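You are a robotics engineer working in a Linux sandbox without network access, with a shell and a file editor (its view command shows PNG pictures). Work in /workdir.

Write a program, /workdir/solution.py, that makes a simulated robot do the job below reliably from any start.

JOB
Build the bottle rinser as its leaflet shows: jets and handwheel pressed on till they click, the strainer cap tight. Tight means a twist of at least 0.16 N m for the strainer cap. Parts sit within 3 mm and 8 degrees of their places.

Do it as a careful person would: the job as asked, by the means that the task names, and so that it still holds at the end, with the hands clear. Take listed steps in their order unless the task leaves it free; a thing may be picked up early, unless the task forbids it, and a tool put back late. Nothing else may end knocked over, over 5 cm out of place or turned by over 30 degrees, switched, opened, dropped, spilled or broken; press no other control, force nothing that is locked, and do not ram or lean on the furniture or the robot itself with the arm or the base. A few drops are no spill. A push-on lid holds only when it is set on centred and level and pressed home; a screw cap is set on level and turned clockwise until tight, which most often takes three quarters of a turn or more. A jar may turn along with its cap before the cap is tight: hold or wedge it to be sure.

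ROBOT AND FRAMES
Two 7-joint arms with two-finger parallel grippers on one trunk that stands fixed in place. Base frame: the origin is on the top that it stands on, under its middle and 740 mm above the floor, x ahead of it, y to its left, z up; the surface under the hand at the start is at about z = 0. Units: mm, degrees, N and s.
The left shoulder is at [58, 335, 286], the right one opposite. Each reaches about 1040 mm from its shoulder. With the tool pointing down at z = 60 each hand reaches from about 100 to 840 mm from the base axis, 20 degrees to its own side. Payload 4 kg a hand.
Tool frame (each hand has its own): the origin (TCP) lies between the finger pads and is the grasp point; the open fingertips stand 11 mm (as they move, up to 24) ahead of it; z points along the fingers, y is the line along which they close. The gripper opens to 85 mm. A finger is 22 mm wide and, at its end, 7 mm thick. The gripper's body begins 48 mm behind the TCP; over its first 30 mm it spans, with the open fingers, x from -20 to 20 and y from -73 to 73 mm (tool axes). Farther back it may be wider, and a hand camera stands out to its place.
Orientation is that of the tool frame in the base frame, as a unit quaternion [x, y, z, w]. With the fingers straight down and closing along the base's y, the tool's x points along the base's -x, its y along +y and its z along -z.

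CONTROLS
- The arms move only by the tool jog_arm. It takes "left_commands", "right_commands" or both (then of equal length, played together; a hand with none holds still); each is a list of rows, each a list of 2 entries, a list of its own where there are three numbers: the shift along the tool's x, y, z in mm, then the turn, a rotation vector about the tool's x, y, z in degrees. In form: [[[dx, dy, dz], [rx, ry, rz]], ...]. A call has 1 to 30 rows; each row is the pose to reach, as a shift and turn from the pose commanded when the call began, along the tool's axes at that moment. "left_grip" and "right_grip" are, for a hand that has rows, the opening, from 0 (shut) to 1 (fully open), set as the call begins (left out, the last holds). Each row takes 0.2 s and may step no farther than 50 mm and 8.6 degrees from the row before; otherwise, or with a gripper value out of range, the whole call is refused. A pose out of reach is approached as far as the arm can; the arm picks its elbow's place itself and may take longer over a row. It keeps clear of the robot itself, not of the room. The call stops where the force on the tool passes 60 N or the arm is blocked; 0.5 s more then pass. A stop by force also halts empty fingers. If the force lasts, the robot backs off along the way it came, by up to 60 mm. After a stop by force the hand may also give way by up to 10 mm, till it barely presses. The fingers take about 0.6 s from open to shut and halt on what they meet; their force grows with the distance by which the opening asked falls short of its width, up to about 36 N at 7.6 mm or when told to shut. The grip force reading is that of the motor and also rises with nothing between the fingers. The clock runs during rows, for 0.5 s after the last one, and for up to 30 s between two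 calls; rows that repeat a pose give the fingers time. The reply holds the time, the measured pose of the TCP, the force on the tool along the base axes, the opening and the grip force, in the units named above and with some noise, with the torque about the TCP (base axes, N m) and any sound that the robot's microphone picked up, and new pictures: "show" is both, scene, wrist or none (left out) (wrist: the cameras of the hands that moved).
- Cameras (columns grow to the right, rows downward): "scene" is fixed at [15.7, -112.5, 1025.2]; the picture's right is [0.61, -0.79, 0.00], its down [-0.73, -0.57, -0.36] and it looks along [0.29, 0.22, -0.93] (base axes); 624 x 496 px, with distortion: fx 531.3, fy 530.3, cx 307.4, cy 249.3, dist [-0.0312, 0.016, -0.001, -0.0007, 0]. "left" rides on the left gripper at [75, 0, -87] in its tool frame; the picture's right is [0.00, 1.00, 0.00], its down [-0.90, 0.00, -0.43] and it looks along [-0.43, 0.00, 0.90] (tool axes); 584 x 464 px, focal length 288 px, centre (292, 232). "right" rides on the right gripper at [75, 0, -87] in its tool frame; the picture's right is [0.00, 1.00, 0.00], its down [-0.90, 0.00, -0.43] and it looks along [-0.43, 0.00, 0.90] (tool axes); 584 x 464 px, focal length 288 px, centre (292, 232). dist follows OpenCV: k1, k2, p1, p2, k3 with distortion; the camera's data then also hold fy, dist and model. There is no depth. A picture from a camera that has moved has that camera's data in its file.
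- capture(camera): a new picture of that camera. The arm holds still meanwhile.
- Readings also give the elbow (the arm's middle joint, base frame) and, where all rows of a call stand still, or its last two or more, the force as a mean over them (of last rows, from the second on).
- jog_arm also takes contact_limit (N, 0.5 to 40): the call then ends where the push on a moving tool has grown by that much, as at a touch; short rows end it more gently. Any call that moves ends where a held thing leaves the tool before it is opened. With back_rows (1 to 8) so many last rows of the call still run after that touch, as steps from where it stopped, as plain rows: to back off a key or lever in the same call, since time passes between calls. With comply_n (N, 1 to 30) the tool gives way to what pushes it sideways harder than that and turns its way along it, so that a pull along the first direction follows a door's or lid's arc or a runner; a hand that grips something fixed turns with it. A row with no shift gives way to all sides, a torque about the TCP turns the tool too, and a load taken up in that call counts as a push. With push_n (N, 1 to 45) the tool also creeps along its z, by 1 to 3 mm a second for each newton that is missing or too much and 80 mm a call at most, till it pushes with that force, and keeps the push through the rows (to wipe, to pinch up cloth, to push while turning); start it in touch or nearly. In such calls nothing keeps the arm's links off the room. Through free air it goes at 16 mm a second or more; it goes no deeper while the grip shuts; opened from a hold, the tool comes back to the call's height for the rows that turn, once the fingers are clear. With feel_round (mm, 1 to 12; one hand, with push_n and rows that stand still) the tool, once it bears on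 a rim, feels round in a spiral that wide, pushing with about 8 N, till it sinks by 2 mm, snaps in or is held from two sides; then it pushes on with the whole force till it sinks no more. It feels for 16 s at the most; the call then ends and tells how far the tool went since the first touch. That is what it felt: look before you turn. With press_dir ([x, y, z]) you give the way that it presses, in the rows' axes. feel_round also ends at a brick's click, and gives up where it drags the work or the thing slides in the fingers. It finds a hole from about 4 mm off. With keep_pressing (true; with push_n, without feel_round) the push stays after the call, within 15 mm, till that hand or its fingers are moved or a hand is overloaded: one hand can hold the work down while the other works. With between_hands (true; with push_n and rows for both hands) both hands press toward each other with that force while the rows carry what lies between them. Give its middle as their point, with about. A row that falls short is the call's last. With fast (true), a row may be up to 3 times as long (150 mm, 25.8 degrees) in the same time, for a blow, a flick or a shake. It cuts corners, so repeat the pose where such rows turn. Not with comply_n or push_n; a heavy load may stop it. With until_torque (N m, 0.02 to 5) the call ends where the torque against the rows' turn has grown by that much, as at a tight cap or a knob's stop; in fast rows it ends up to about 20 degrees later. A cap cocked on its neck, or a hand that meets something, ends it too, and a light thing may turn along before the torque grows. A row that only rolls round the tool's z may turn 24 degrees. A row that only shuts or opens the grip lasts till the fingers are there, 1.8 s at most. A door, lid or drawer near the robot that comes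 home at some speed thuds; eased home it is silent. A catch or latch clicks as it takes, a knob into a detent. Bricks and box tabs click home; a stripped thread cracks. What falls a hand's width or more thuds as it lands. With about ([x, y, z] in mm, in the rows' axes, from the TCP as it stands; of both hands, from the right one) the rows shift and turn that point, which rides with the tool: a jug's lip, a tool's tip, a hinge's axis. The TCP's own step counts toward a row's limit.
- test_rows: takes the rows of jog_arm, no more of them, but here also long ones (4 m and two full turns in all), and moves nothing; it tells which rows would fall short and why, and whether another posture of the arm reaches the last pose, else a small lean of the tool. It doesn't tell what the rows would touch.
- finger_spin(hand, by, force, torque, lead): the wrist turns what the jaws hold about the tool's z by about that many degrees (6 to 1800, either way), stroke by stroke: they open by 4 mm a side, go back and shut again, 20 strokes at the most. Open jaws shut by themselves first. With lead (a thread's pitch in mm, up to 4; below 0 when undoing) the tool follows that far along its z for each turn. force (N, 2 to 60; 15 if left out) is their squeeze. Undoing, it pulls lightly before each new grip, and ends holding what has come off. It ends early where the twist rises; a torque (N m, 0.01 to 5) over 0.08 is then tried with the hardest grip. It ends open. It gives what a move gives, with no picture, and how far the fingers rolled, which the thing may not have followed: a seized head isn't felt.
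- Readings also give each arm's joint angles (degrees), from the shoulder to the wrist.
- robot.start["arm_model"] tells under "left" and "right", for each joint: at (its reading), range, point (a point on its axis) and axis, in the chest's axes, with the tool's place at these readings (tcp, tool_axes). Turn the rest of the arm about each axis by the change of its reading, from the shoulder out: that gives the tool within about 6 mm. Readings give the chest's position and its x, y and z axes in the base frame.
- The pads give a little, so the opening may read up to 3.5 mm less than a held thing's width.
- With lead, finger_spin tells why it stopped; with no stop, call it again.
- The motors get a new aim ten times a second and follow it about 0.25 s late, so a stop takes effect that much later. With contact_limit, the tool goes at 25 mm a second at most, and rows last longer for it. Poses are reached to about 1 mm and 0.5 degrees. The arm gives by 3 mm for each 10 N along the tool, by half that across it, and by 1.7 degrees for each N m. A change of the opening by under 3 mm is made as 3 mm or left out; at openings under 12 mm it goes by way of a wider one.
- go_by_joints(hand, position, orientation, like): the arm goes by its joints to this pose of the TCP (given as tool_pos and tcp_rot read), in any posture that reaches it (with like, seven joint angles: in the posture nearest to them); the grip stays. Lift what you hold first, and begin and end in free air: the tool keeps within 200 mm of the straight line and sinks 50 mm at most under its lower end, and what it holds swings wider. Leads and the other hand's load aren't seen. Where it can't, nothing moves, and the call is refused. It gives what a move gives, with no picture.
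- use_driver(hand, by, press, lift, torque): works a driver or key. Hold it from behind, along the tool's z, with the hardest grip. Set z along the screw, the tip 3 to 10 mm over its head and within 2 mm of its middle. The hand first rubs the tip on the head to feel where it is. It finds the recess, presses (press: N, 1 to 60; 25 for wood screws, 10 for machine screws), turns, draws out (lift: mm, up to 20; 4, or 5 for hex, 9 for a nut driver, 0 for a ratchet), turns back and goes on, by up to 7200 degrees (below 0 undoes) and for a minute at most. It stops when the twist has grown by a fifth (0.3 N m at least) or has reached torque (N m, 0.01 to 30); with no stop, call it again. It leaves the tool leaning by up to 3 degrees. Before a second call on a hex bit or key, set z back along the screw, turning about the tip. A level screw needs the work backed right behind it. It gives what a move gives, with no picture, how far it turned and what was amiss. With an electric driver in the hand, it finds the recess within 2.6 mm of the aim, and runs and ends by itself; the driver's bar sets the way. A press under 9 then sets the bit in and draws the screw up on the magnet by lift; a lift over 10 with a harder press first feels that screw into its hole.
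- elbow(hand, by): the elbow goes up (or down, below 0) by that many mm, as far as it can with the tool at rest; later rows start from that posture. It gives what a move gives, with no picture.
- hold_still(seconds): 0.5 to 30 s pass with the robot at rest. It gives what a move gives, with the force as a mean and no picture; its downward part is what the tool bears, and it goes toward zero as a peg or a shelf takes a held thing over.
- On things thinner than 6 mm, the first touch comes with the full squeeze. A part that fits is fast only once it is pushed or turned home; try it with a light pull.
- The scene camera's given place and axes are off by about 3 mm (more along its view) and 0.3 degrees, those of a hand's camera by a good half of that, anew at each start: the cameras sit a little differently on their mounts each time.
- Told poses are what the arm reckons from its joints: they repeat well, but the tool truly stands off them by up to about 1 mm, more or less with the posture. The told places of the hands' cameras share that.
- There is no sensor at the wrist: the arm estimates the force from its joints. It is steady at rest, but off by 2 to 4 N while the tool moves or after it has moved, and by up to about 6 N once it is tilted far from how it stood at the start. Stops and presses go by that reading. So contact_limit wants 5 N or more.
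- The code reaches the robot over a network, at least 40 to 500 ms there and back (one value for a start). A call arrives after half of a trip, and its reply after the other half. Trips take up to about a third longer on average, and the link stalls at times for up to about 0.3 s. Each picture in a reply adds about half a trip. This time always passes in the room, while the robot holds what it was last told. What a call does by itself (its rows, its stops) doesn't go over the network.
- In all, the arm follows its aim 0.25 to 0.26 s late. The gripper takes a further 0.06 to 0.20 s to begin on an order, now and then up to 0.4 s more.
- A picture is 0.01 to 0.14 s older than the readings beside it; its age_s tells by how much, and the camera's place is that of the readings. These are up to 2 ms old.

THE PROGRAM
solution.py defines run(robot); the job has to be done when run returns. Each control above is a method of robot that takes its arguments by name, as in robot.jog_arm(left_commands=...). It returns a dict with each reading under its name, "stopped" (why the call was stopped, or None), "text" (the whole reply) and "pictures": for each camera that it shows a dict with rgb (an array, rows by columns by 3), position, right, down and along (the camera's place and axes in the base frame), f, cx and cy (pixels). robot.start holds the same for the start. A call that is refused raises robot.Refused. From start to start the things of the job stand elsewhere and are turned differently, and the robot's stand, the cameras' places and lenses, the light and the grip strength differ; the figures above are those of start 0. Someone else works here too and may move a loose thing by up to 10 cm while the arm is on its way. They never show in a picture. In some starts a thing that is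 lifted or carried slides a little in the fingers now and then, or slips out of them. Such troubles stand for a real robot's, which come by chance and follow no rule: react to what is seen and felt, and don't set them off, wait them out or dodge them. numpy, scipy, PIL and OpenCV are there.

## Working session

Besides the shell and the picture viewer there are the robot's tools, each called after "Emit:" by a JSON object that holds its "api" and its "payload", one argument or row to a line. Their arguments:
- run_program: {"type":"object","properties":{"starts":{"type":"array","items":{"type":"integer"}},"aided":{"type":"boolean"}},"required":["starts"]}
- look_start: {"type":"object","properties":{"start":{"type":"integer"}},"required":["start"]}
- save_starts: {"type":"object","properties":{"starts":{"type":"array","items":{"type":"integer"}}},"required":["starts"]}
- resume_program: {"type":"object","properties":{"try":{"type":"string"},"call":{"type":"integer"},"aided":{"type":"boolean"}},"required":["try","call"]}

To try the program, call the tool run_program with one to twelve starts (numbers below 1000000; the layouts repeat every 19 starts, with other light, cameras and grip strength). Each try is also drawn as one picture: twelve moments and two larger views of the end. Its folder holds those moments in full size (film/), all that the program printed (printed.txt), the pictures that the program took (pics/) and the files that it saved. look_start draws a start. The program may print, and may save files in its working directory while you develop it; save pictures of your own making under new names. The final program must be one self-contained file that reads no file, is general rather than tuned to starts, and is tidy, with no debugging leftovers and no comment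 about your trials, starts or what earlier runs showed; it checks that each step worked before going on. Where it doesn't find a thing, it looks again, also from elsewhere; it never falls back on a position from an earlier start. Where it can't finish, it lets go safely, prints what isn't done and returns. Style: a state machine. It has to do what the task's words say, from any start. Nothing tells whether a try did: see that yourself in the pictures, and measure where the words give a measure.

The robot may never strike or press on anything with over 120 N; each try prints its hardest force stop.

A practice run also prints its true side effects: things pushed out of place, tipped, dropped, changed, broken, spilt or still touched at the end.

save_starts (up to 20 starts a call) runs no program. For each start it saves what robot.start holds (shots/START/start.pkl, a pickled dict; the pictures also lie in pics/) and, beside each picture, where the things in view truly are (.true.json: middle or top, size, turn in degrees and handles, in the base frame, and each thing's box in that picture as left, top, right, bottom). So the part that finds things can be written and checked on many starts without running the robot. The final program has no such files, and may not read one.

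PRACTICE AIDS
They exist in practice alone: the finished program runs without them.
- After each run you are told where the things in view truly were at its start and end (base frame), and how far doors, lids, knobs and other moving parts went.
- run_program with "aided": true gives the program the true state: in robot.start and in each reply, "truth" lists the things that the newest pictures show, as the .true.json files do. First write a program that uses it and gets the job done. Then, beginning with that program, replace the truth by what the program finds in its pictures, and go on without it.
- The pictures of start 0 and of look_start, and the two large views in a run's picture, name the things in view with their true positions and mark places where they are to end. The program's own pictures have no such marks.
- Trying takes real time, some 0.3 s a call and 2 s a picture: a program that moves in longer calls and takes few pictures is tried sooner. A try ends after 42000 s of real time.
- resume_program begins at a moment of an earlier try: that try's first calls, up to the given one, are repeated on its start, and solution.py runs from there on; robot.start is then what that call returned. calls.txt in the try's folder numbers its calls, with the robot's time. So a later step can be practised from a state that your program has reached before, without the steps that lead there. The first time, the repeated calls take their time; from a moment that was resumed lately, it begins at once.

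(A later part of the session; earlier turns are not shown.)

View /workdir/tmp/d.png

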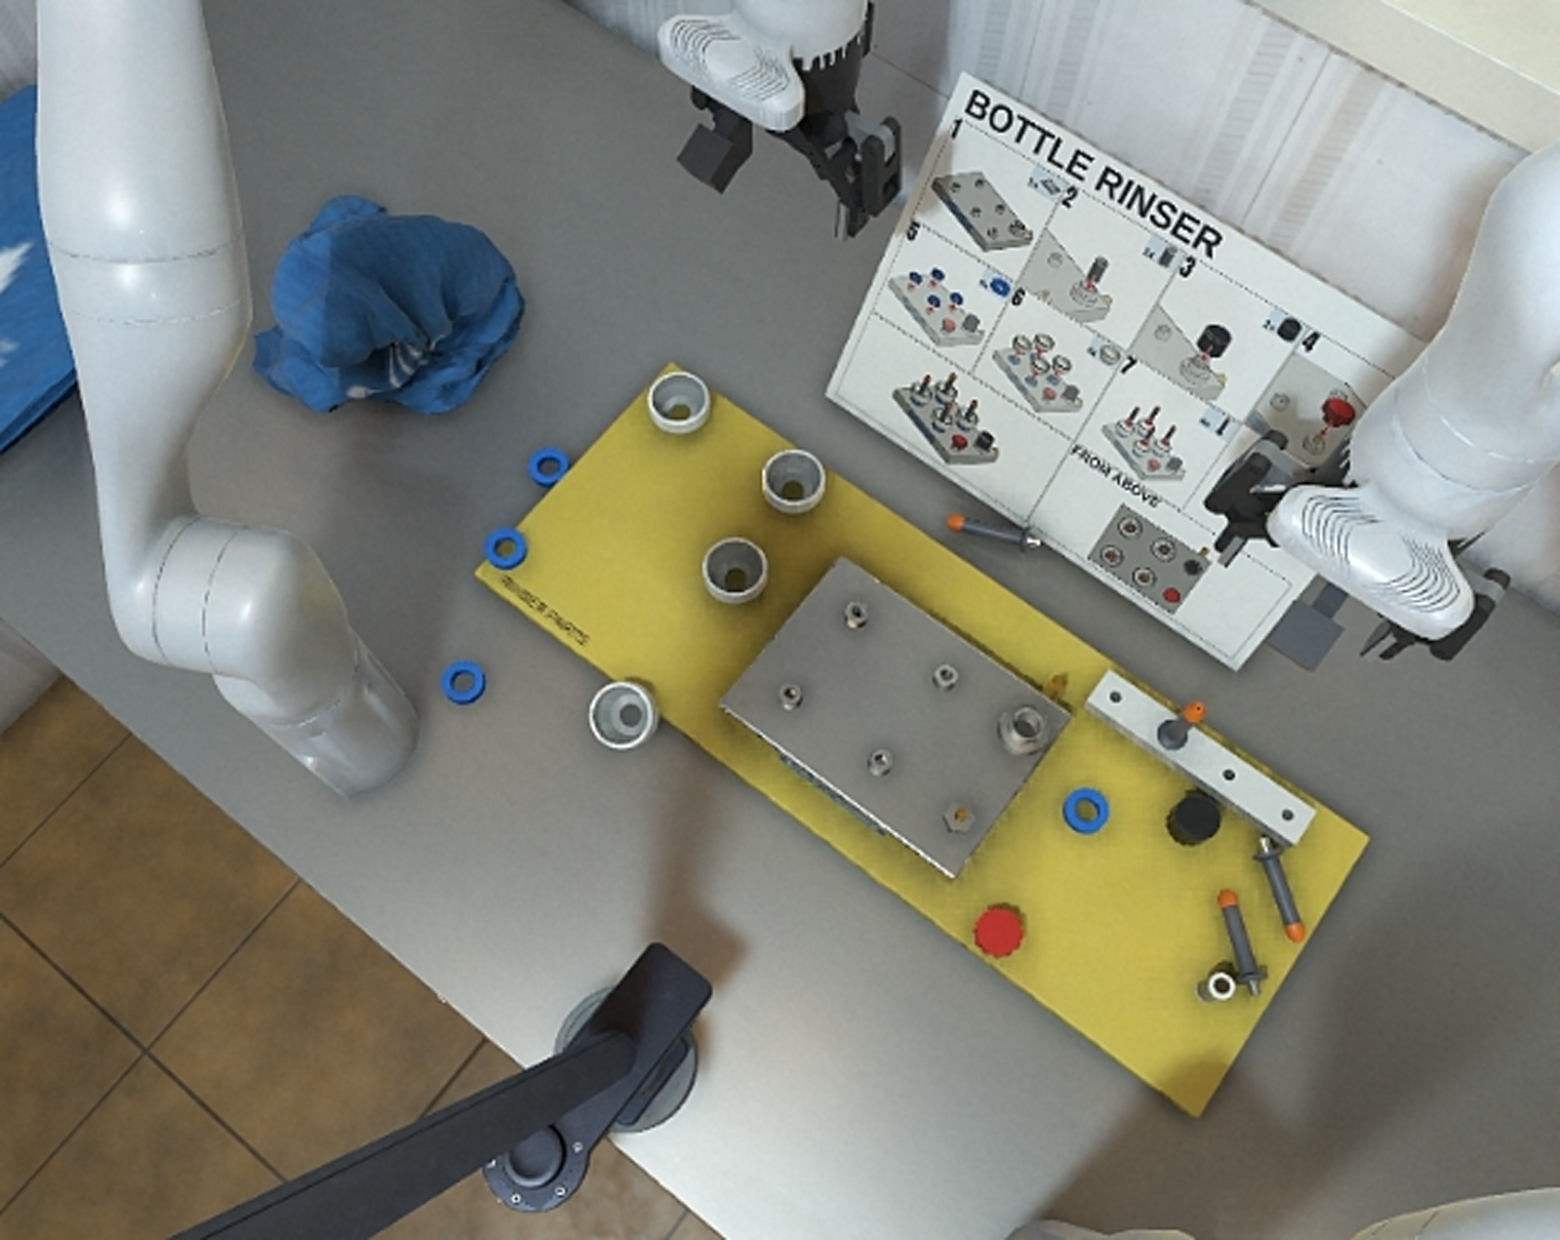

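View /workdir/tmp/a.png

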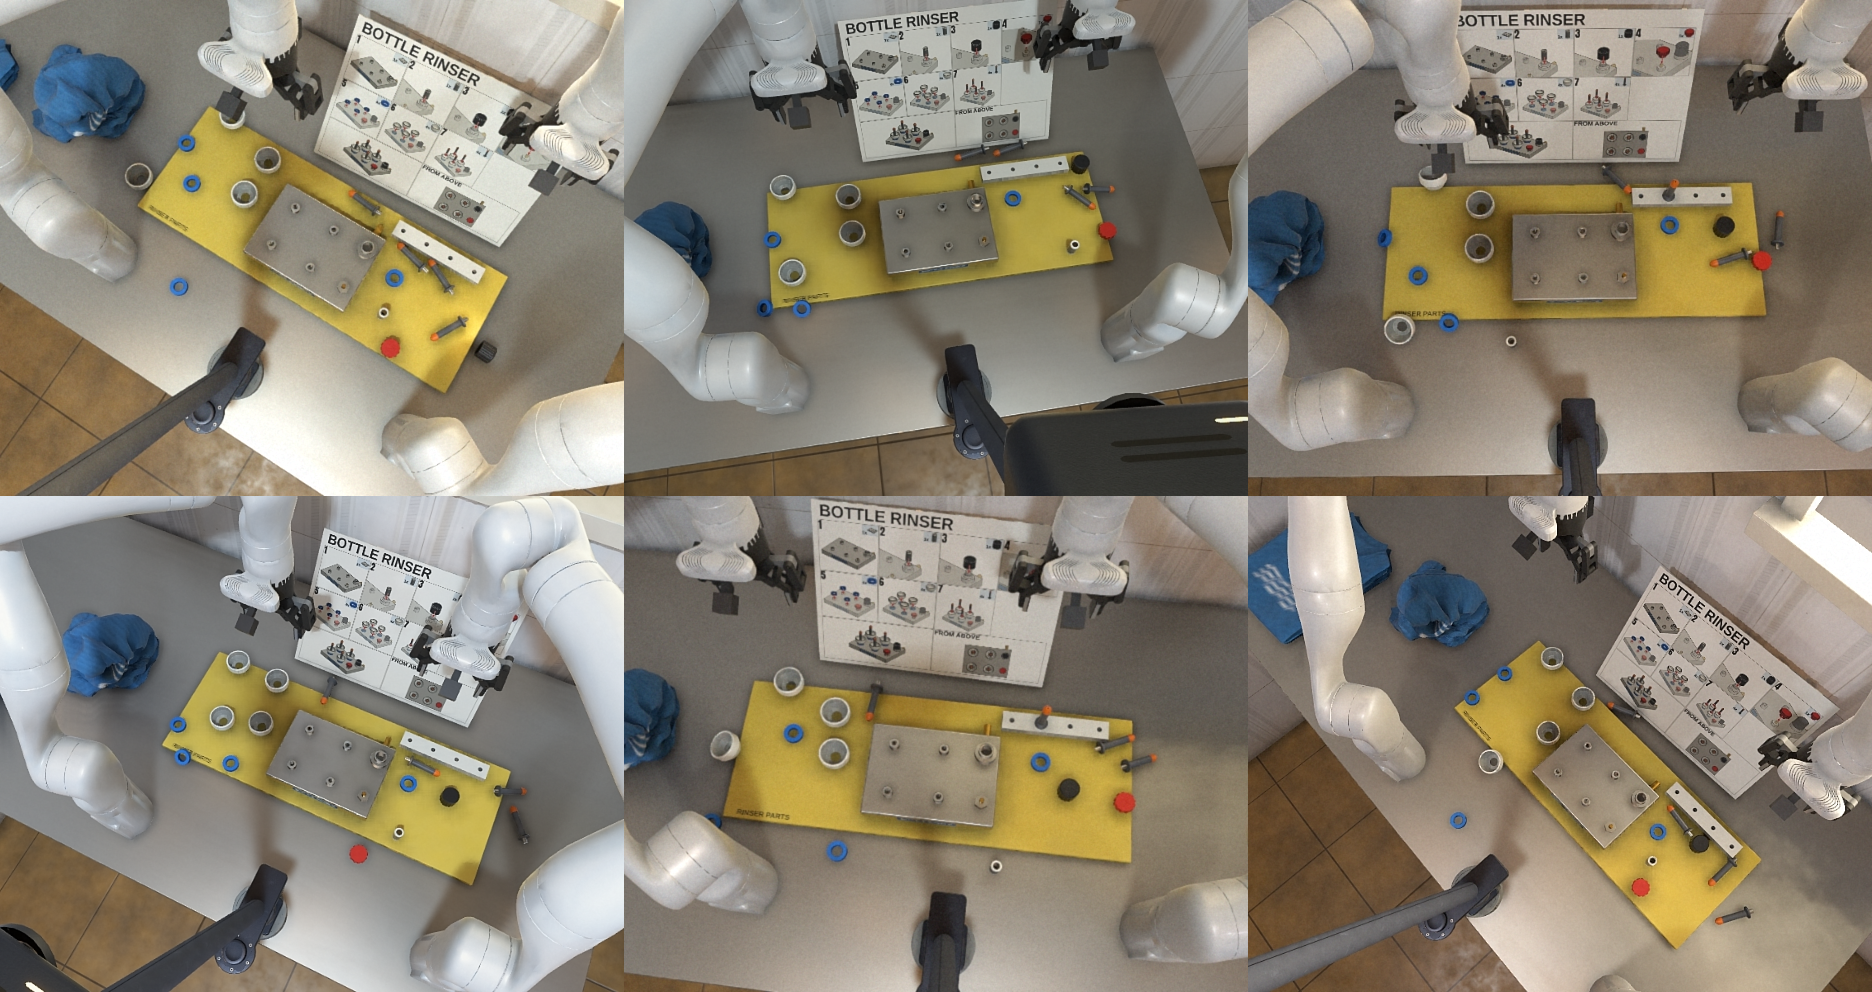

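View /workdir/tmp/b.png

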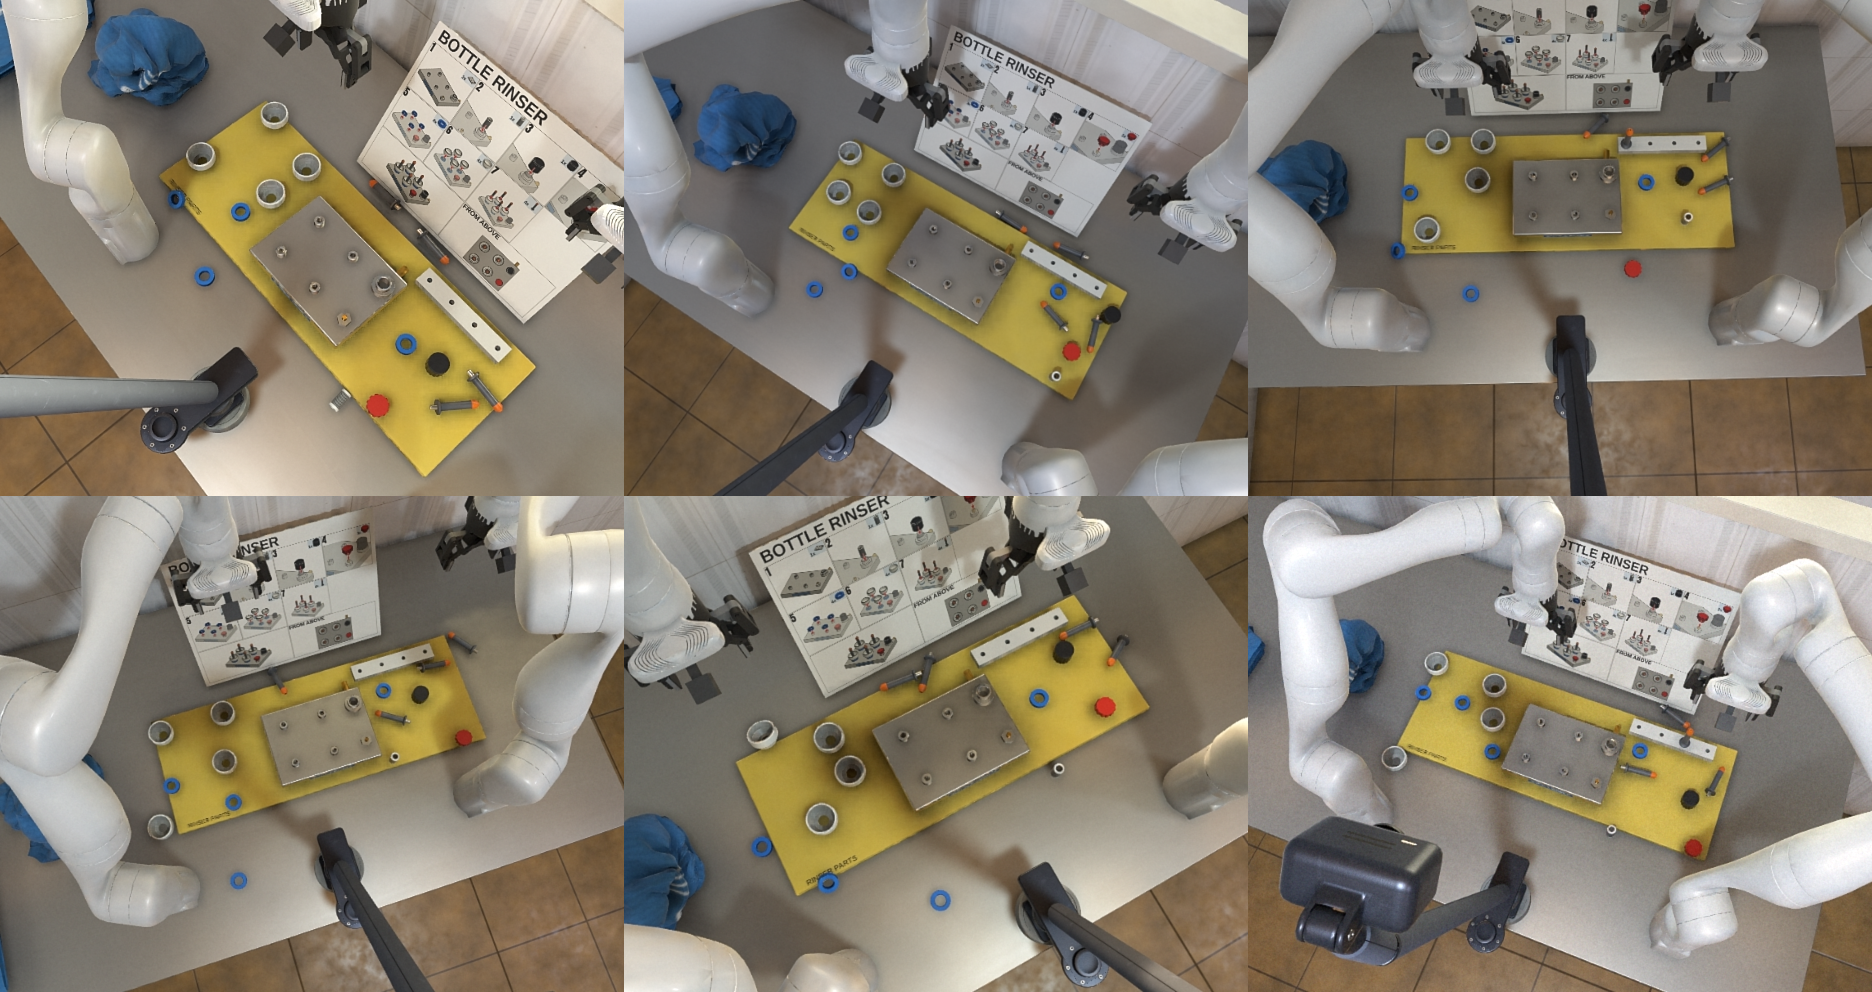

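View /workdir/tmp/c.png

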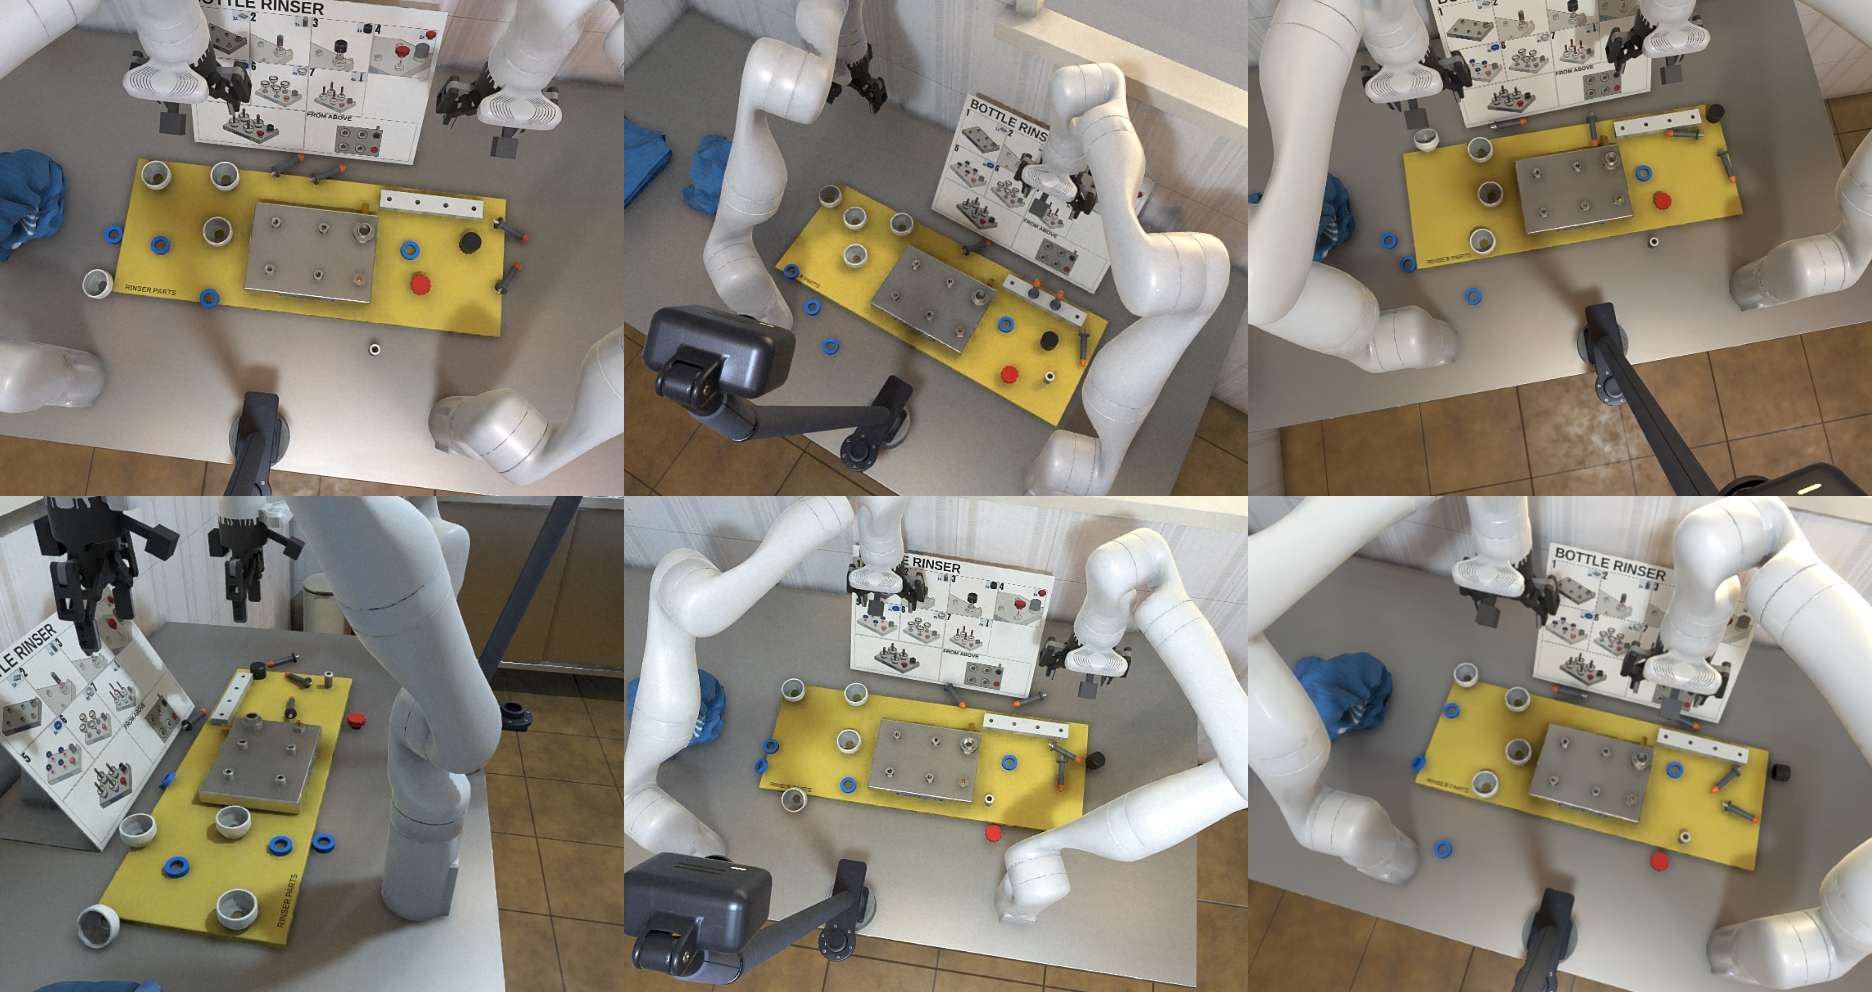

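```bash
cd /workdir; python3 -c "
import json,pickle
for i in range(19):
    T={}
    for c in ['scene','left','right']:
        for t in json.load(open(f'shots/{i}/pics/000_{c}.true.json'))['things']:
            T[(t['name'],tuple(t['centre']))]=t
    d=pickle.load(open(f'shots/{i}/start.pkl','rb'))
    print('---',i, d['left_tool_pos'], d['right_tool_pos'], d['pictures']['scene']['position'],d['pictures']['scene']['f'],d['pictures']['left']['f'],d['pictures']['right']['f'], d['pictures']['scene']['rgb'].shape,d['pictures']['left']['rgb'].shape)
    last=None
    for k in sorted(T):
        t=T[k]
        if k[0]!=last: print(('\n' if last else '')+'  '+k[0].split()[-1],end=': ')
        last=k[0]
        print('%d,%d,%d'%tuple(t['centre'])+(' y%d'%t['yaw'] if t['tilt'] or 'leaf' in k[0] else '')+(' t%d'%t['tilt'] if t['tilt'] else ''),end=' | ')
    print()
"
```

```text
--- 0 [492.1, 232.0, 316.8] [425.6, -175.5, 346.5] [  15.7 -112.5 1025.2] 531.3 288.0 288.0 (496, 624, 3) (464, 584, 3)
  seal: 142,293,5 | 249,340,17 | 332,367,5 | 357,-162,17 | 
  strainer: 299,-308,29 | 
  cone: 199,167,20 y-79 t23 | 345,173,26 | 439,185,26 | 439,308,26 | 
  leaflet: 631,13,133 y-90 | 
  jet: 342,-307,22 y46 t95 | 394,-312,22 y-128 t95 | 445,-182,57 | 514,29,10 y-159 t95 | 
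  cap: 398,-231,26 | 
  handwheel: 236,-160,23 | 
--- 1 [355.2, 122.2, 365.0] [485.9, -244.0, 325.5] [  49.2 -122.5 1048.4] 548.5 288.0 288.0 (496, 624, 3) (464, 584, 3)
  seal: 76,185,5 | 262,280,17 | 307,-162,17 | 329,339,17 | 
  strainer: 233,-176,29 | 
  cone: 218,378,14 | 295,173,26 | 380,173,26 | 424,287,26 | 
  leaflet: 560,-95,133 y-87 | 
  jet: 276,-297,22 y-141 t95 | 355,-237,22 y130 t95 | 359,-172,22 y142 t95 | 407,-37,22 y150 t95 | 
  cap: 274,-377,17 y-3 t90 | 
  handwheel: 185,-220,23 | 
--- 2 [422.1, 182.8, 344.2] [520.8, -269.4, 262.4] [ -84.6   62.7 1022.3] 526.1 288.0 288.0 (496, 624, 3) (464, 584, 3)
  seal: 207,289,12 y40 t28 | 219,363,11 y175 t26 | 362,340,17 | 382,-171,17 | 
  strainer: 250,-267,29 | 
  cone: 278,299,26 | 345,173,26 | 430,173,26 | 472,309,26 | 
  leaflet: 620,-73,133 y-90 | 
  jet: 362,-310,22 y141 t95 | 377,-357,17 y-56 t107 | 508,-191,10 y-111 t95 | 508,-104,10 y-13 t95 | 
  cap: 437,-330,26 | 
  handwheel: 276,-346,23 | 
--- 3 [428.2, 169.1, 304.4] [468.3, -275.9, 324.7] [  54.7   30.7 1050.5] 576.7 288.0 288.0 (496, 624, 3) (464, 584, 3)
  seal: 211,227,13 y18 t36 | 298,287,17 | 372,355,14 y80 t40 | 390,-183,17 | 
  strainer: 174,113,17 | 
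  cone: 201,313,20 y-98 t24 | 345,173,26 | 430,173,26 | 489,266,21 y-35 t31 | 
  leaflet: 622,-2,133 y-90 | 
  jet: 323,-291,22 y175 t95 | 380,-391,10 y-110 t95 | 445,-182,57 | 484,-86,17 y148 t80 | 
  cap: 382,-282,26 | 
  handwheel: 315,-345,23 | 
--- 4 [428.4, 165.5, 289.7] [435.5, -147.5, 318.0] [ -37.3 -115.5 1055.8] 525.9 288.0 288.0 (496, 624, 3) (464, 584, 3)
  seal: 212,293,14 y-103 t39 | 241,193,17 | 272,339,17 | 357,-162,17 | 
  strainer: 245,-180,29 | 
  cone: 321,254,26 | 345,173,26 | 453,188,26 | 459,288,26 | 
  leaflet: 633,-24,133 y-90 | 
  jet: 372,-398,10 y124 t95 | 403,-174,22 y-159 t95 | 430,-358,16 y-97 t106 | 487,78,17 y50 t80 | 
  cap: 362,-248,26 | 
  handwheel: 179,-125,11 | 
--- 5 [441.3, 318.1, 288.3] [447.7, -104.3, 324.9] [ -28.5   12.6 1042.8] 617.0 288.0 288.0 (496, 624, 3) (464, 584, 3)
  seal: 132,195,5 | 153,418,5 | 326,-137,17 | 329,305,17 | 
  strainer: 133,-73,17 | 
  cone: 289,416,20 y-165 t24 | 295,223,26 | 372,234,26 | 422,328,26 | 
  leaflet: 578,75,133 y-91 | 
  jet: 346,-309,16 y-143 t106 | 375,-264,22 y-132 t95 | 395,-132,57 | 408,172,19 y-92 t89 | 
  cap: 278,-186,26 | 
  handwheel: 266,-282,23 | 
--- 6 [499.1, 297.3, 328.8] [488.2, -240.0, 309.0] [  96.  -127.7 1061.7] 496.0 288.0 288.0 (496, 624, 3) (464, 584, 3)
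  seal: 62,142,5 | 263,338,17 | 357,-162,17 | 358,334,17 | 
  strainer: 300,-194,29 | 
  cone: 198,190,20 y-69 t22 | 331,153,26 | 444,161,26 | 461,283,26 | 
  leaflet: 622,-13,133 y-87 | 
  jet: 350,-386,10 y-94 t95 | 395,-308,22 y111 t95 | 406,-177,22 y149 t95 | 500,83,10 y21 t95 | 
  cap: 399,-237,26 | 
  handwheel: 248,-216,23 | 
--- 7 [407.4, 212.1, 310.5] [490.2, -235.2, 272.3] [  20.3 -196.5  979.5] 593.1 288.0 288.0 (496, 624, 3) (464, 584, 3)
  seal: 112,185,5 | 162,335,14 y-112 t39 | 235,237,17 | 290,-132,17 | 
  strainer: 148,-127,8 y-84 t90 | 
  cone: 247,368,26 | 295,223,26 | 380,223,26 | 408,349,26 | 
  leaflet: 566,-27,133 y-90 | 
  jet: 277,-254,22 y-36 t95 | 330,-269,22 y-94 t95 | 452,-36,10 y-2 t95 | 459,94,10 y-24 t95 | 
  cap: 302,-190,26 | 
  handwheel: 184,-174,23 | 
--- 8 [430.0, 162.7, 354.3] [466.1, -279.8, 344.0] [  52.8 -112.3 1073.4] 514.1 288.0 288.0 (496, 624, 3) (464, 584, 3)
  seal: 134,222,5 | 205,179,11 y16 t26 | 278,225,17 | 399,-222,17 | 
  strainer: 237,-294,29 | 
  cone: 335,212,26 | 339,295,26 | 432,328,26 | 438,215,26 | 
  leaflet: 626,10,133 y-89 | 
  jet: 347,-238,22 y70 t95 | 356,-325,22 y-166 t95 | 488,-60,10 y-161 t95 | 497,-204,10 y9 t95 | 
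  cap: 408,-337,26 | 
  handwheel: 298,-301,23 | 
--- 9 [429.3, 164.0, 297.4] [416.0, -195.2, 348.8] [ -11.    21.1 1093.1] 527.2 288.0 288.0 (496, 624, 3) (464, 584, 3)
  seal: 131,203,5 | 223,356,12 y-157 t31 | 348,334,17 | 361,-171,17 | 
  strainer: 275,-248,29 | 
  cone: 261,290,26 | 368,187,26 | 455,176,26 | 457,273,26 | 
  leaflet: 627,-3,133 y-90 | 
  jet: 350,-317,22 y-180 t95 | 431,-325,22 y-165 t95 | 445,-130,57 | 494,-69,16 y47 t83 | 
  cap: 370,-251,26 | 
  handwheel: 174,-133,11 | 
--- 10 [456.0, 57.4, 367.9] [456.5, -390.3, 278.0] [  10.9   59.8 1114.7] 521.9 288.0 288.0 (496, 624, 3) (464, 584, 3)
  seal: 38,205,5 | 197,170,17 | 271,287,17 | 338,-218,17 | 
  strainer: 183,-185,29 | 
  cone: 192,330,14 | 284,163,26 | 387,278,26 | 390,138,26 | 
  leaflet: 569,-51,133 y-90 | 
  jet: 272,-215,22 y123 t95 | 360,-344,22 y-162 t95 | 395,-434,10 y146 t95 | 433,2,17 y14 t79 | 
  cap: 302,-290,26 | 
  handwheel: 180,-345,23 | 
--- 11 [474.0, 266.1, 356.7] [428.1, -167.3, 288.2] [  84.7  165.5 1034.9] 600.1 288.0 288.0 (496, 624, 3) (464, 584, 3)
  seal: 99,143,5 | 212,294,14 y-79 t38 | 320,369,5 | 326,-180,17 | 
  strainer: 196,-139,17 | 
  cone: 309,256,26 | 361,178,26 | 432,184,26 | 493,285,20 y163 t25 | 
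  leaflet: 614,-49,133 y-88 | 
  jet: 338,-356,17 y-36 t79 | 408,-314,22 y155 t95 | 466,-25,19 y47 t89 | 471,24,22 y14 t95 | 
  cap: 380,-262,26 | 
  handwheel: 254,-271,23 | 
--- 12 [447.9, 104.1, 277.3] [382.2, -256.1, 353.6] [-148.8 -157.7 1318.5] 645.9 288.0 288.0 (496, 624, 3) (464, 584, 3)
  seal: 280,148,17 | 355,348,17 | 364,256,17 | 397,-150,17 | 
  strainer: 205,-150,17 | 
  cone: 189,337,14 | 345,173,26 | 423,202,26 | 427,346,26 | 
  leaflet: 627,-27,133 y-91 | 
  jet: 349,-162,22 y-83 t95 | 386,-322,22 y-10 t95 | 445,-234,57 | 507,-197,10 y-11 t95 | 
  cap: 326,-282,26 | 
  handwheel: 229,-318,23 | 
--- 13 [443.7, 120.1, 337.4] [471.9, -270.4, 311.2] [  79.6  -67.6 1070.9] 597.5 288.0 288.0 (496, 624, 3) (464, 584, 3)
  seal: 225,122,17 | 311,226,17 | 324,318,5 | 355,-227,17 | 
  strainer: 168,-178,17 | 
  cone: 226,321,18 y-40 t13 | 345,123,26 | 439,253,26 | 452,126,26 | 
  leaflet: 622,-10,133 y-90 | 
  jet: 324,-408,16 y-69 t106 | 416,-409,16 y5 t106 | 485,-61,16 y24 t106 | 493,16,16 y-81 t106 | 
  cap: 379,-333,26 | 
  handwheel: 291,-249,23 | 
--- 14 [499.3, 367.2, 258.9] [450.1, -95.2, 309.9] [-169.9 -213.7 1326.9] 645.9 288.0 288.0 (496, 624, 3) (464, 584, 3)
  seal: 79,188,5 | 132,272,5 | 176,358,17 | 307,-112,17 | 
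  strainer: 243,-242,29 | 
  cone: 275,250,26 | 355,304,26 | 374,386,26 | 395,203,26 | 
  leaflet: 570,-37,133 y-91 | 
  jet: 342,-277,22 y136 t95 | 395,-184,57 | 395,-132,57 | 437,33,16 y55 t106 | 
  cap: 317,-208,26 | 
  handwheel: 210,-169,23 | 
--- 15 [402.5, 222.4, 365.0] [439.1, -136.8, 304.4] [  -5.    96.8 1106.4] 534.5 288.0 288.0 (496, 624, 3) (464, 584, 3)
  seal: 141,243,5 | 232,368,5 | 289,403,5 | 340,-157,17 | 
  strainer: 186,-144,17 | 
  cone: 247,204,26 | 345,173,26 | 447,180,26 | 491,292,21 y90 t27 | 
  leaflet: 618,0,133 y-88 | 
  jet: 326,-336,22 y121 t95 | 411,-262,22 y144 t95 | 457,-68,19 y83 t89 | 505,112,10 y25 t95 | 
  cap: 445,-337,26 | 
  handwheel: 269,-181,23 | 
--- 16 [450.4, 304.1, 356.3] [375.8, -17.7, 259.7] [105.8 894.7 639.7] 594.1 288.0 288.0 (496, 624, 3) (464, 584, 3)
  seal: 199,258,5 | 258,287,17 | 393,355,17 | 480,169,15 y-113 t45 | 
  strainer: 262,-198,29 | 
  cone: 285,422,26 | 336,263,26 | 450,471,22 y55 t60 | 470,306,26 | 
  base: 338,100,36 | 
  jet: 320,-91,22 y-149 t95 | 329,-206,22 y-103 t95 | 384,-308,10 y-32 t95 | 502,-31,10 y-5 t95 | 
  cap: 421,-221,26 | 
  handwheel: 188,-75,11 | 
--- 17 [543.4, 6.5, 286.2] [407.6, -360.0, 343.3] [-165.2 -190.8 1346.4] 645.9 288.0 288.0 (496, 624, 3) (464, 584, 3)
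  seal: 250,57,17 | 265,255,14 y102 t39 | 313,245,17 | 356,-282,17 | 
  strainer: 257,-247,29 | 
  cone: 200,162,20 y173 t23 | 345,73,26 | 450,223,26 | 461,80,26 | 
  leaflet: 627,-101,133 y-92 | 
  jet: 345,-396,22 y115 t95 | 396,-399,22 y-179 t95 | 500,-140,15 y138 t83 | 519,-312,10 y-154 t95 | 
  cap: 388,-468,20 y46 t23 | 
  handwheel: 192,-266,11 | 
--- 18 [426.1, 174.6, 366.7] [366.5, -84.9, 343.3] [ -40.3  -23.1 1041.9] 525.7 288.0 288.0 (496, 624, 3) (464, 584, 3)
  seal: 102,247,5 | 258,355,14 y-64 t37 | 381,-163,17 | 390,328,17 | 
  strainer: 240,-203,29 | 
  cone: 245,202,26 | 330,158,26 | 446,195,26 | 475,321,26 | 
  base: 338,0,36 | 
  jet: 324,-306,22 y-102 t95 | 385,-267,22 y144 t95 | 501,-159,10 y-7 t95 | 503,94,10 y-5 t95 | 
  cap: 432,-377,18 y8 t90 | 
  handwheel: 187,-168,11 | 
```

```bash
cd /workdir; cat > lib0.py <<'E'
import numpy as np, cv2, pickle
from scipy.spatial.transform import Rotation as Rot
DOWN=np.array([[-1.,0,0],[0,1,0],[0,0,-1]])
def rz(a): return Rot.from_euler('z',a,degrees=True).as_matrix()
def ry(a): return Rot.from_euler('y',a,degrees=True).as_matrix()
def rx(a): return Rot.from_euler('x',a,degrees=True).as_matrix()
class Bot:
    def __init__(s,robot):
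        s.r=robot; s.last=robot.start; s.n=0
    def pose(s,h):
        return np.array(s.last[h+'_tool_pos'],float), Rot.from_quat(s.last[h+'_tcp_rot']).as_matrix()
    def move(s,h,p,R=None,grip=None,step=40,**kw):
        p0,R0=s.pose(h)
        if R is None: R=R0
        d=R0.T@(np.array(p,float)-p0); w=Rot.from_matrix(R0.T@R).as_rotvec(degrees=True)
        n=int(max(1,np.ceil(np.linalg.norm(d)/step),np.ceil(np.linalg.norm(w)/8)))
        rows=[[(d*k/n).tolist(),(w*k/n).tolist()] for k in range(1,n+1)]
        a={h+'_commands':rows}
        if grip is not None: a[h+'_grip']=grip
        s.last=s.r.jog_arm(**a,**kw)
        return s.last
    def snap(s,h,name=None):
        r=s.r.capture(camera=h); s.last=r if h+'_tool_pos' in r else s.last
        if name: pickle.dump(r,open(name+'.pkl','wb'))
        return r
    def cam_to(s,h,target,dist,R):
        al=R@np.array([-0.4349,0,0.9005])
        c=np.array(target,float)-al*dist
        return s.move(h,c-R@np.array([75,0,-87.]),R)
E
cat lib0.py > solution.py; cat >> solution.py <<'E'
def run(robot):
    b=Bot(robot)
    print([m for m in dir(robot) if not m.startswith('_')])
    b.move('left',[400,330,330],DOWN)
    R=ry(-25)@DOWN
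    for k,(y,u) in enumerate([(-110,0.72),(10,0.72),(130,0.72),(130,0.4),(10,0.4),(-110,0.35)]):
        r=b.cam_to('right',[535+193*u+20,y,265*u+25],215,R)
        print(r['text'])
        r=b.snap('right',f'leaf{k}')
    print(r['text'], r.keys())
    b.move('right',[380,-100,250],DOWN)
    for k,(t,d,R) in enumerate([([390,-85,55],190,DOWN),([290,-85,55],190,DOWN),([340,0,55],190,DOWN),([370,-310,25],190,DOWN),([420,-200,40],190,DOWN),([240,-160,25],190,DOWN),([340,-85,55],200,rz(90)@ry(-30)@DOWN)]):
        r=b.cam_to('right',t,d,R)
        print(r['right_tool_pos'],r['right_joint angles'],r['stopped'])
        b.snap('right',f'part{k}')
E
```

```text
(no output)
```

Emit:
{"api": "run_program", "payload": {
  "starts": [0],
  "aided": true
}}

```text
start 0: the program ran to its end; ended at 30 s after 28 calls; force stops 0; side effects: none; picture: runs/002_start0/film.png
truly, at the start (base frame, mm): cup seal middle [249.0, 340.0, 17.0], turned 168.0 degrees; neck cone middle [199.0, 167.0, 20.0], turned -79.0 degrees; cup seal middle [332.0, 367.0, 5.0], turned -138.0 degrees; neck cone middle [345.0, 173.0, 26.0], turned -90.0 degrees; cup seal middle [142.0, 293.0, 5.0], turned 113.0 degrees; neck cone middle [439.0, 308.0, 26.0], turned 117.0 degrees; cup seal middle [357.0, -162.0, 17.0], turned -90.0 degrees; neck cone middle [439.0, 185.0, 26.0], turned -19.0 degrees; mesh strainer middle [299.0, -308.0, 29.0], turned 36.0 degrees; spray jet middle [514.0, 29.0, 10.0], turned -159.0 degrees; spray jet middle [445.0, -182.0, 57.0], turned -90.0 degrees; spray jet middle [394.0, -312.0, 22.0], turned -128.0 degrees; spray jet middle [342.0, -307.0, 22.0], turned 46.0 degrees; strainer cap middle [398.0, -231.0, 26.0], turned -105.0 degrees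; valve handwheel middle [236.0, -160.0, 23.0], turned -74.0 degrees; rinser leaflet middle [631.0, 13.0, 133.0], turned -90.0 degrees
truly, at the end (base frame, mm): cup seal middle [249.0, 340.0, 17.0], turned 168.0 degrees; neck cone middle [199.0, 167.0, 20.0], turned -79.0 degrees; cup seal middle [332.0, 367.0, 5.0], turned -138.0 degrees; neck cone middle [345.0, 173.0, 26.0], turned -90.0 degrees; cup seal middle [142.0, 293.0, 5.0], turned 113.0 degrees; neck cone middle [439.0, 308.0, 26.0], turned 117.0 degrees; cup seal middle [357.0, -162.0, 17.0], turned -90.0 degrees; neck cone middle [439.0, 185.0, 26.0], turned -19.0 degrees; mesh strainer middle [299.0, -308.0, 29.0], turned 36.0 degrees; spray jet middle [514.0, 29.0, 10.0], turned -159.0 degrees; spray jet middle [445.0, -182.0, 57.0], turned -90.0 degrees; spray jet middle [394.0, -312.0, 22.0], turned -128.0 degrees; spray jet middle [342.0, -307.0, 22.0], turned 46.0 degrees; valve handwheel middle [236.0, -160.0, 23.0], turned -74.0 degrees; rinser base middle [338.0, 0.0, 36.0], turned -90.0 degrees; yellow parts board middle [347.0, 0.0, 14.0], turned -90.0 degrees
ight_ft_force: [-2.6, 2.7, -2.1]
right_ft_torque: [-0.46, -0.61, -0.48]
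right_gripper_width: 85.2
right_grip_force: 0.0
right_joint angles: [34.4, 48.9, -36.8, 61.4, 52.2, 68.5, 105.6]
right_elbow: [323.1, -158.0, 565.9]
right joints allow a turn about the tool's z of: [330.0, -70.0]
chest position: [0.1, 0.1, 285.8]
chest axes: [[1.0, 0.0, 0.0], [0.0, 1.0, 0.0], [0.0, 0.0, 1.0]]
t: 9.8
left_tool_pos: [400.2, 330.1, 329.9]
left_tcp_rot: [0.001, 1.0, 0.001, -0.001]
left_ft_force: [1.4, 1.3, 0.1]
left_ft_torque: [-0.11, 0.38, 0.06]
left_gripper_width: 85.2
left_grip_force: 0.1
left_joint angles: [-61.9, 22.4, -85.1, 95.9, 22.5, 82.8, 154.2]
left_elbow: [122.9, 471.0, 677.1]
right_tool_pos: [571.3, 10.9, 219.8]
right_tcp_rot: [-0.001, 0.977, -0.001, 0.213]
right_ft_force: [-0.9, 2.0, -1.8]
right_ft_torque: [-0.31, -0.4, -0.32]
right_gripper_width: 85.2
right_grip_force: 0.1
right_joint angles: [19.8, 38.8, -38.5, 81.8, 50.3, 58.4, 107.0]
right_elbow: [307.0, -248.2, 616.2]
right joints allow a turn about the tool's z of: [360.0, -80.0]
chest position: [0.1, 0.1, 285.8]
chest axes: [[1.0, 0.0, 0.0], [0.0, 1.0, 0.0], [0.0, 0.0, 1.0]]
t: 11.4
left_tool_pos: [400.3, 329.9, 329.8]
left_tcp_rot: [0.001, 1.0, 0.0, -0.002]
left_ft_force: [1.5, 1.2, 0.0]
left_ft_torque: [-0.1, 0.38, 0.06]
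left_gripper_width: 85.2
left_grip_force: 0.2
left_joint angles: [-61.8, 22.4, -85.0, 95.9, 22.5, 82.8, 154.2]
left_elbow: [122.9, 471.0, 677.1]
right_tool_pos: [559.5, -110.8, 206.7]
right_tcp_rot: [0.003, 0.976, -0.001, 0.217]
right_ft_force: [-1.0, 1.3, -2.4]
right_ft_torque: [-0.22, -0.42, -0.21]
right_gripper_width: 85.2
right_grip_force: 0.1
right_joint angles: [4.0, 30.0, -39.4, 100.1, 50.0, 45.3, 110.4]
right_elbow: [267.0, -323.1, 652.1]
right joints allow a turn about the tool's z of: [360.0, -80.0]
chest position: [0.1, 0.1, 285.8]
chest axes: [[1.0, -0.0001, 0.0], [0.0001, 1.0, 0.0], [0.0, 0.0, 1.0]]
taken dict_keys(['stopped', 'text', 'taken', 'truth', 'pictures'])
[382.1, -85.5, 139.0] [5.1, 33.8, -46.9, 107.4, 30.7, 52.6, 113.1] None
[283.1, -84.8, 139.4] [10.1, 25.5, -49.8, 121.0, 28.3, 45.2, 102.1] None
[331.9, 0.9, 138.2] [19.7, 36.5, -46.2, 102.8, 30.8, 54.8, 101.3] None
[363.0, -310.2, 109.8] [-34.7, 27.4, -50.5, 128.1, 35.2, 38.5, 138.9] None
[412.0, -200.9, 123.9] [-14.6, 33.0, -49.0, 114.2, 33.4, 47.9, 126.7] None
[232.4, -158.9, 109.8] [2.4, 20.8, -51.9, 137.6, 30.7, 33.0, 101.1] None
[339.6, -142.8, 129.3] [-40.8, 79.6, -105.8, 132.9, 74.2, 64.2, 174.9] None
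```

```bash
cd /workdir; ls runs/002_start0 runs/002_start0/pics | head -80; cat runs/002_start0/calls.txt | head -5; python3 -c "
from tools import *
fs=sorted(glob.glob('runs/002_start0/pics/*right.png'))
print(fs)
ims=[cv2.imread(f)[::-1,::-1] for f in fs]
mont(ims[-13:-7],3,'tmp/a.png',1.15)
mont(ims[-7:-1],3,'tmp/b.png',1.15)
"
```

```text
runs/002_start0:
calls.txt
film
film.png
leaf0.pkl
leaf1.pkl
leaf2.pkl
leaf3.pkl
leaf4.pkl
leaf5.pkl
part0.pkl
part1.pkl
part2.pkl
part3.pkl
part4.pkl
part5.pkl
part6.pkl
pics
printed.txt
solution.py

runs/002_start0/pics:
000_left.json
000_left.png
000_right.json
000_right.png
000_scene.json
000_scene.png
003_right.json
003_right.png
005_right.json
005_right.png
008_right.json
008_right.png
010_right.json
010_right.png
012_right.json
012_right.png
015_right.json
015_right.png
018_right.json
018_right.png
021_right.json
021_right.png
023_right.json
023_right.png
025_right.json
025_right.png
028_right.json
028_right.png
030_right.json
030_right.png
033_right.json
033_right.png
1 1.4 s jog_arm
2 3.3 s jog_arm
3 3.4 s capture
4 4.6 s jog_arm
5 4.7 s capture
['runs/002_start0/pics/000_right.png', 'runs/002_start0/pics/003_right.png', 'runs/002_start0/pics/005_right.png', 'runs/002_start0/pics/008_right.png', 'runs/002_start0/pics/010_right.png', 'runs/002_start0/pics/012_right.png', 'runs/002_start0/pics/015_right.png', 'runs/002_start0/pics/018_right.png', 'runs/002_start0/pics/021_right.png', 'runs/002_start0/pics/023_right.png', 'runs/002_start0/pics/025_right.png', 'runs/002_start0/pics/028_right.png', 'runs/002_start0/pics/030_right.png', 'runs/002_start0/pics/033_right.png']
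```

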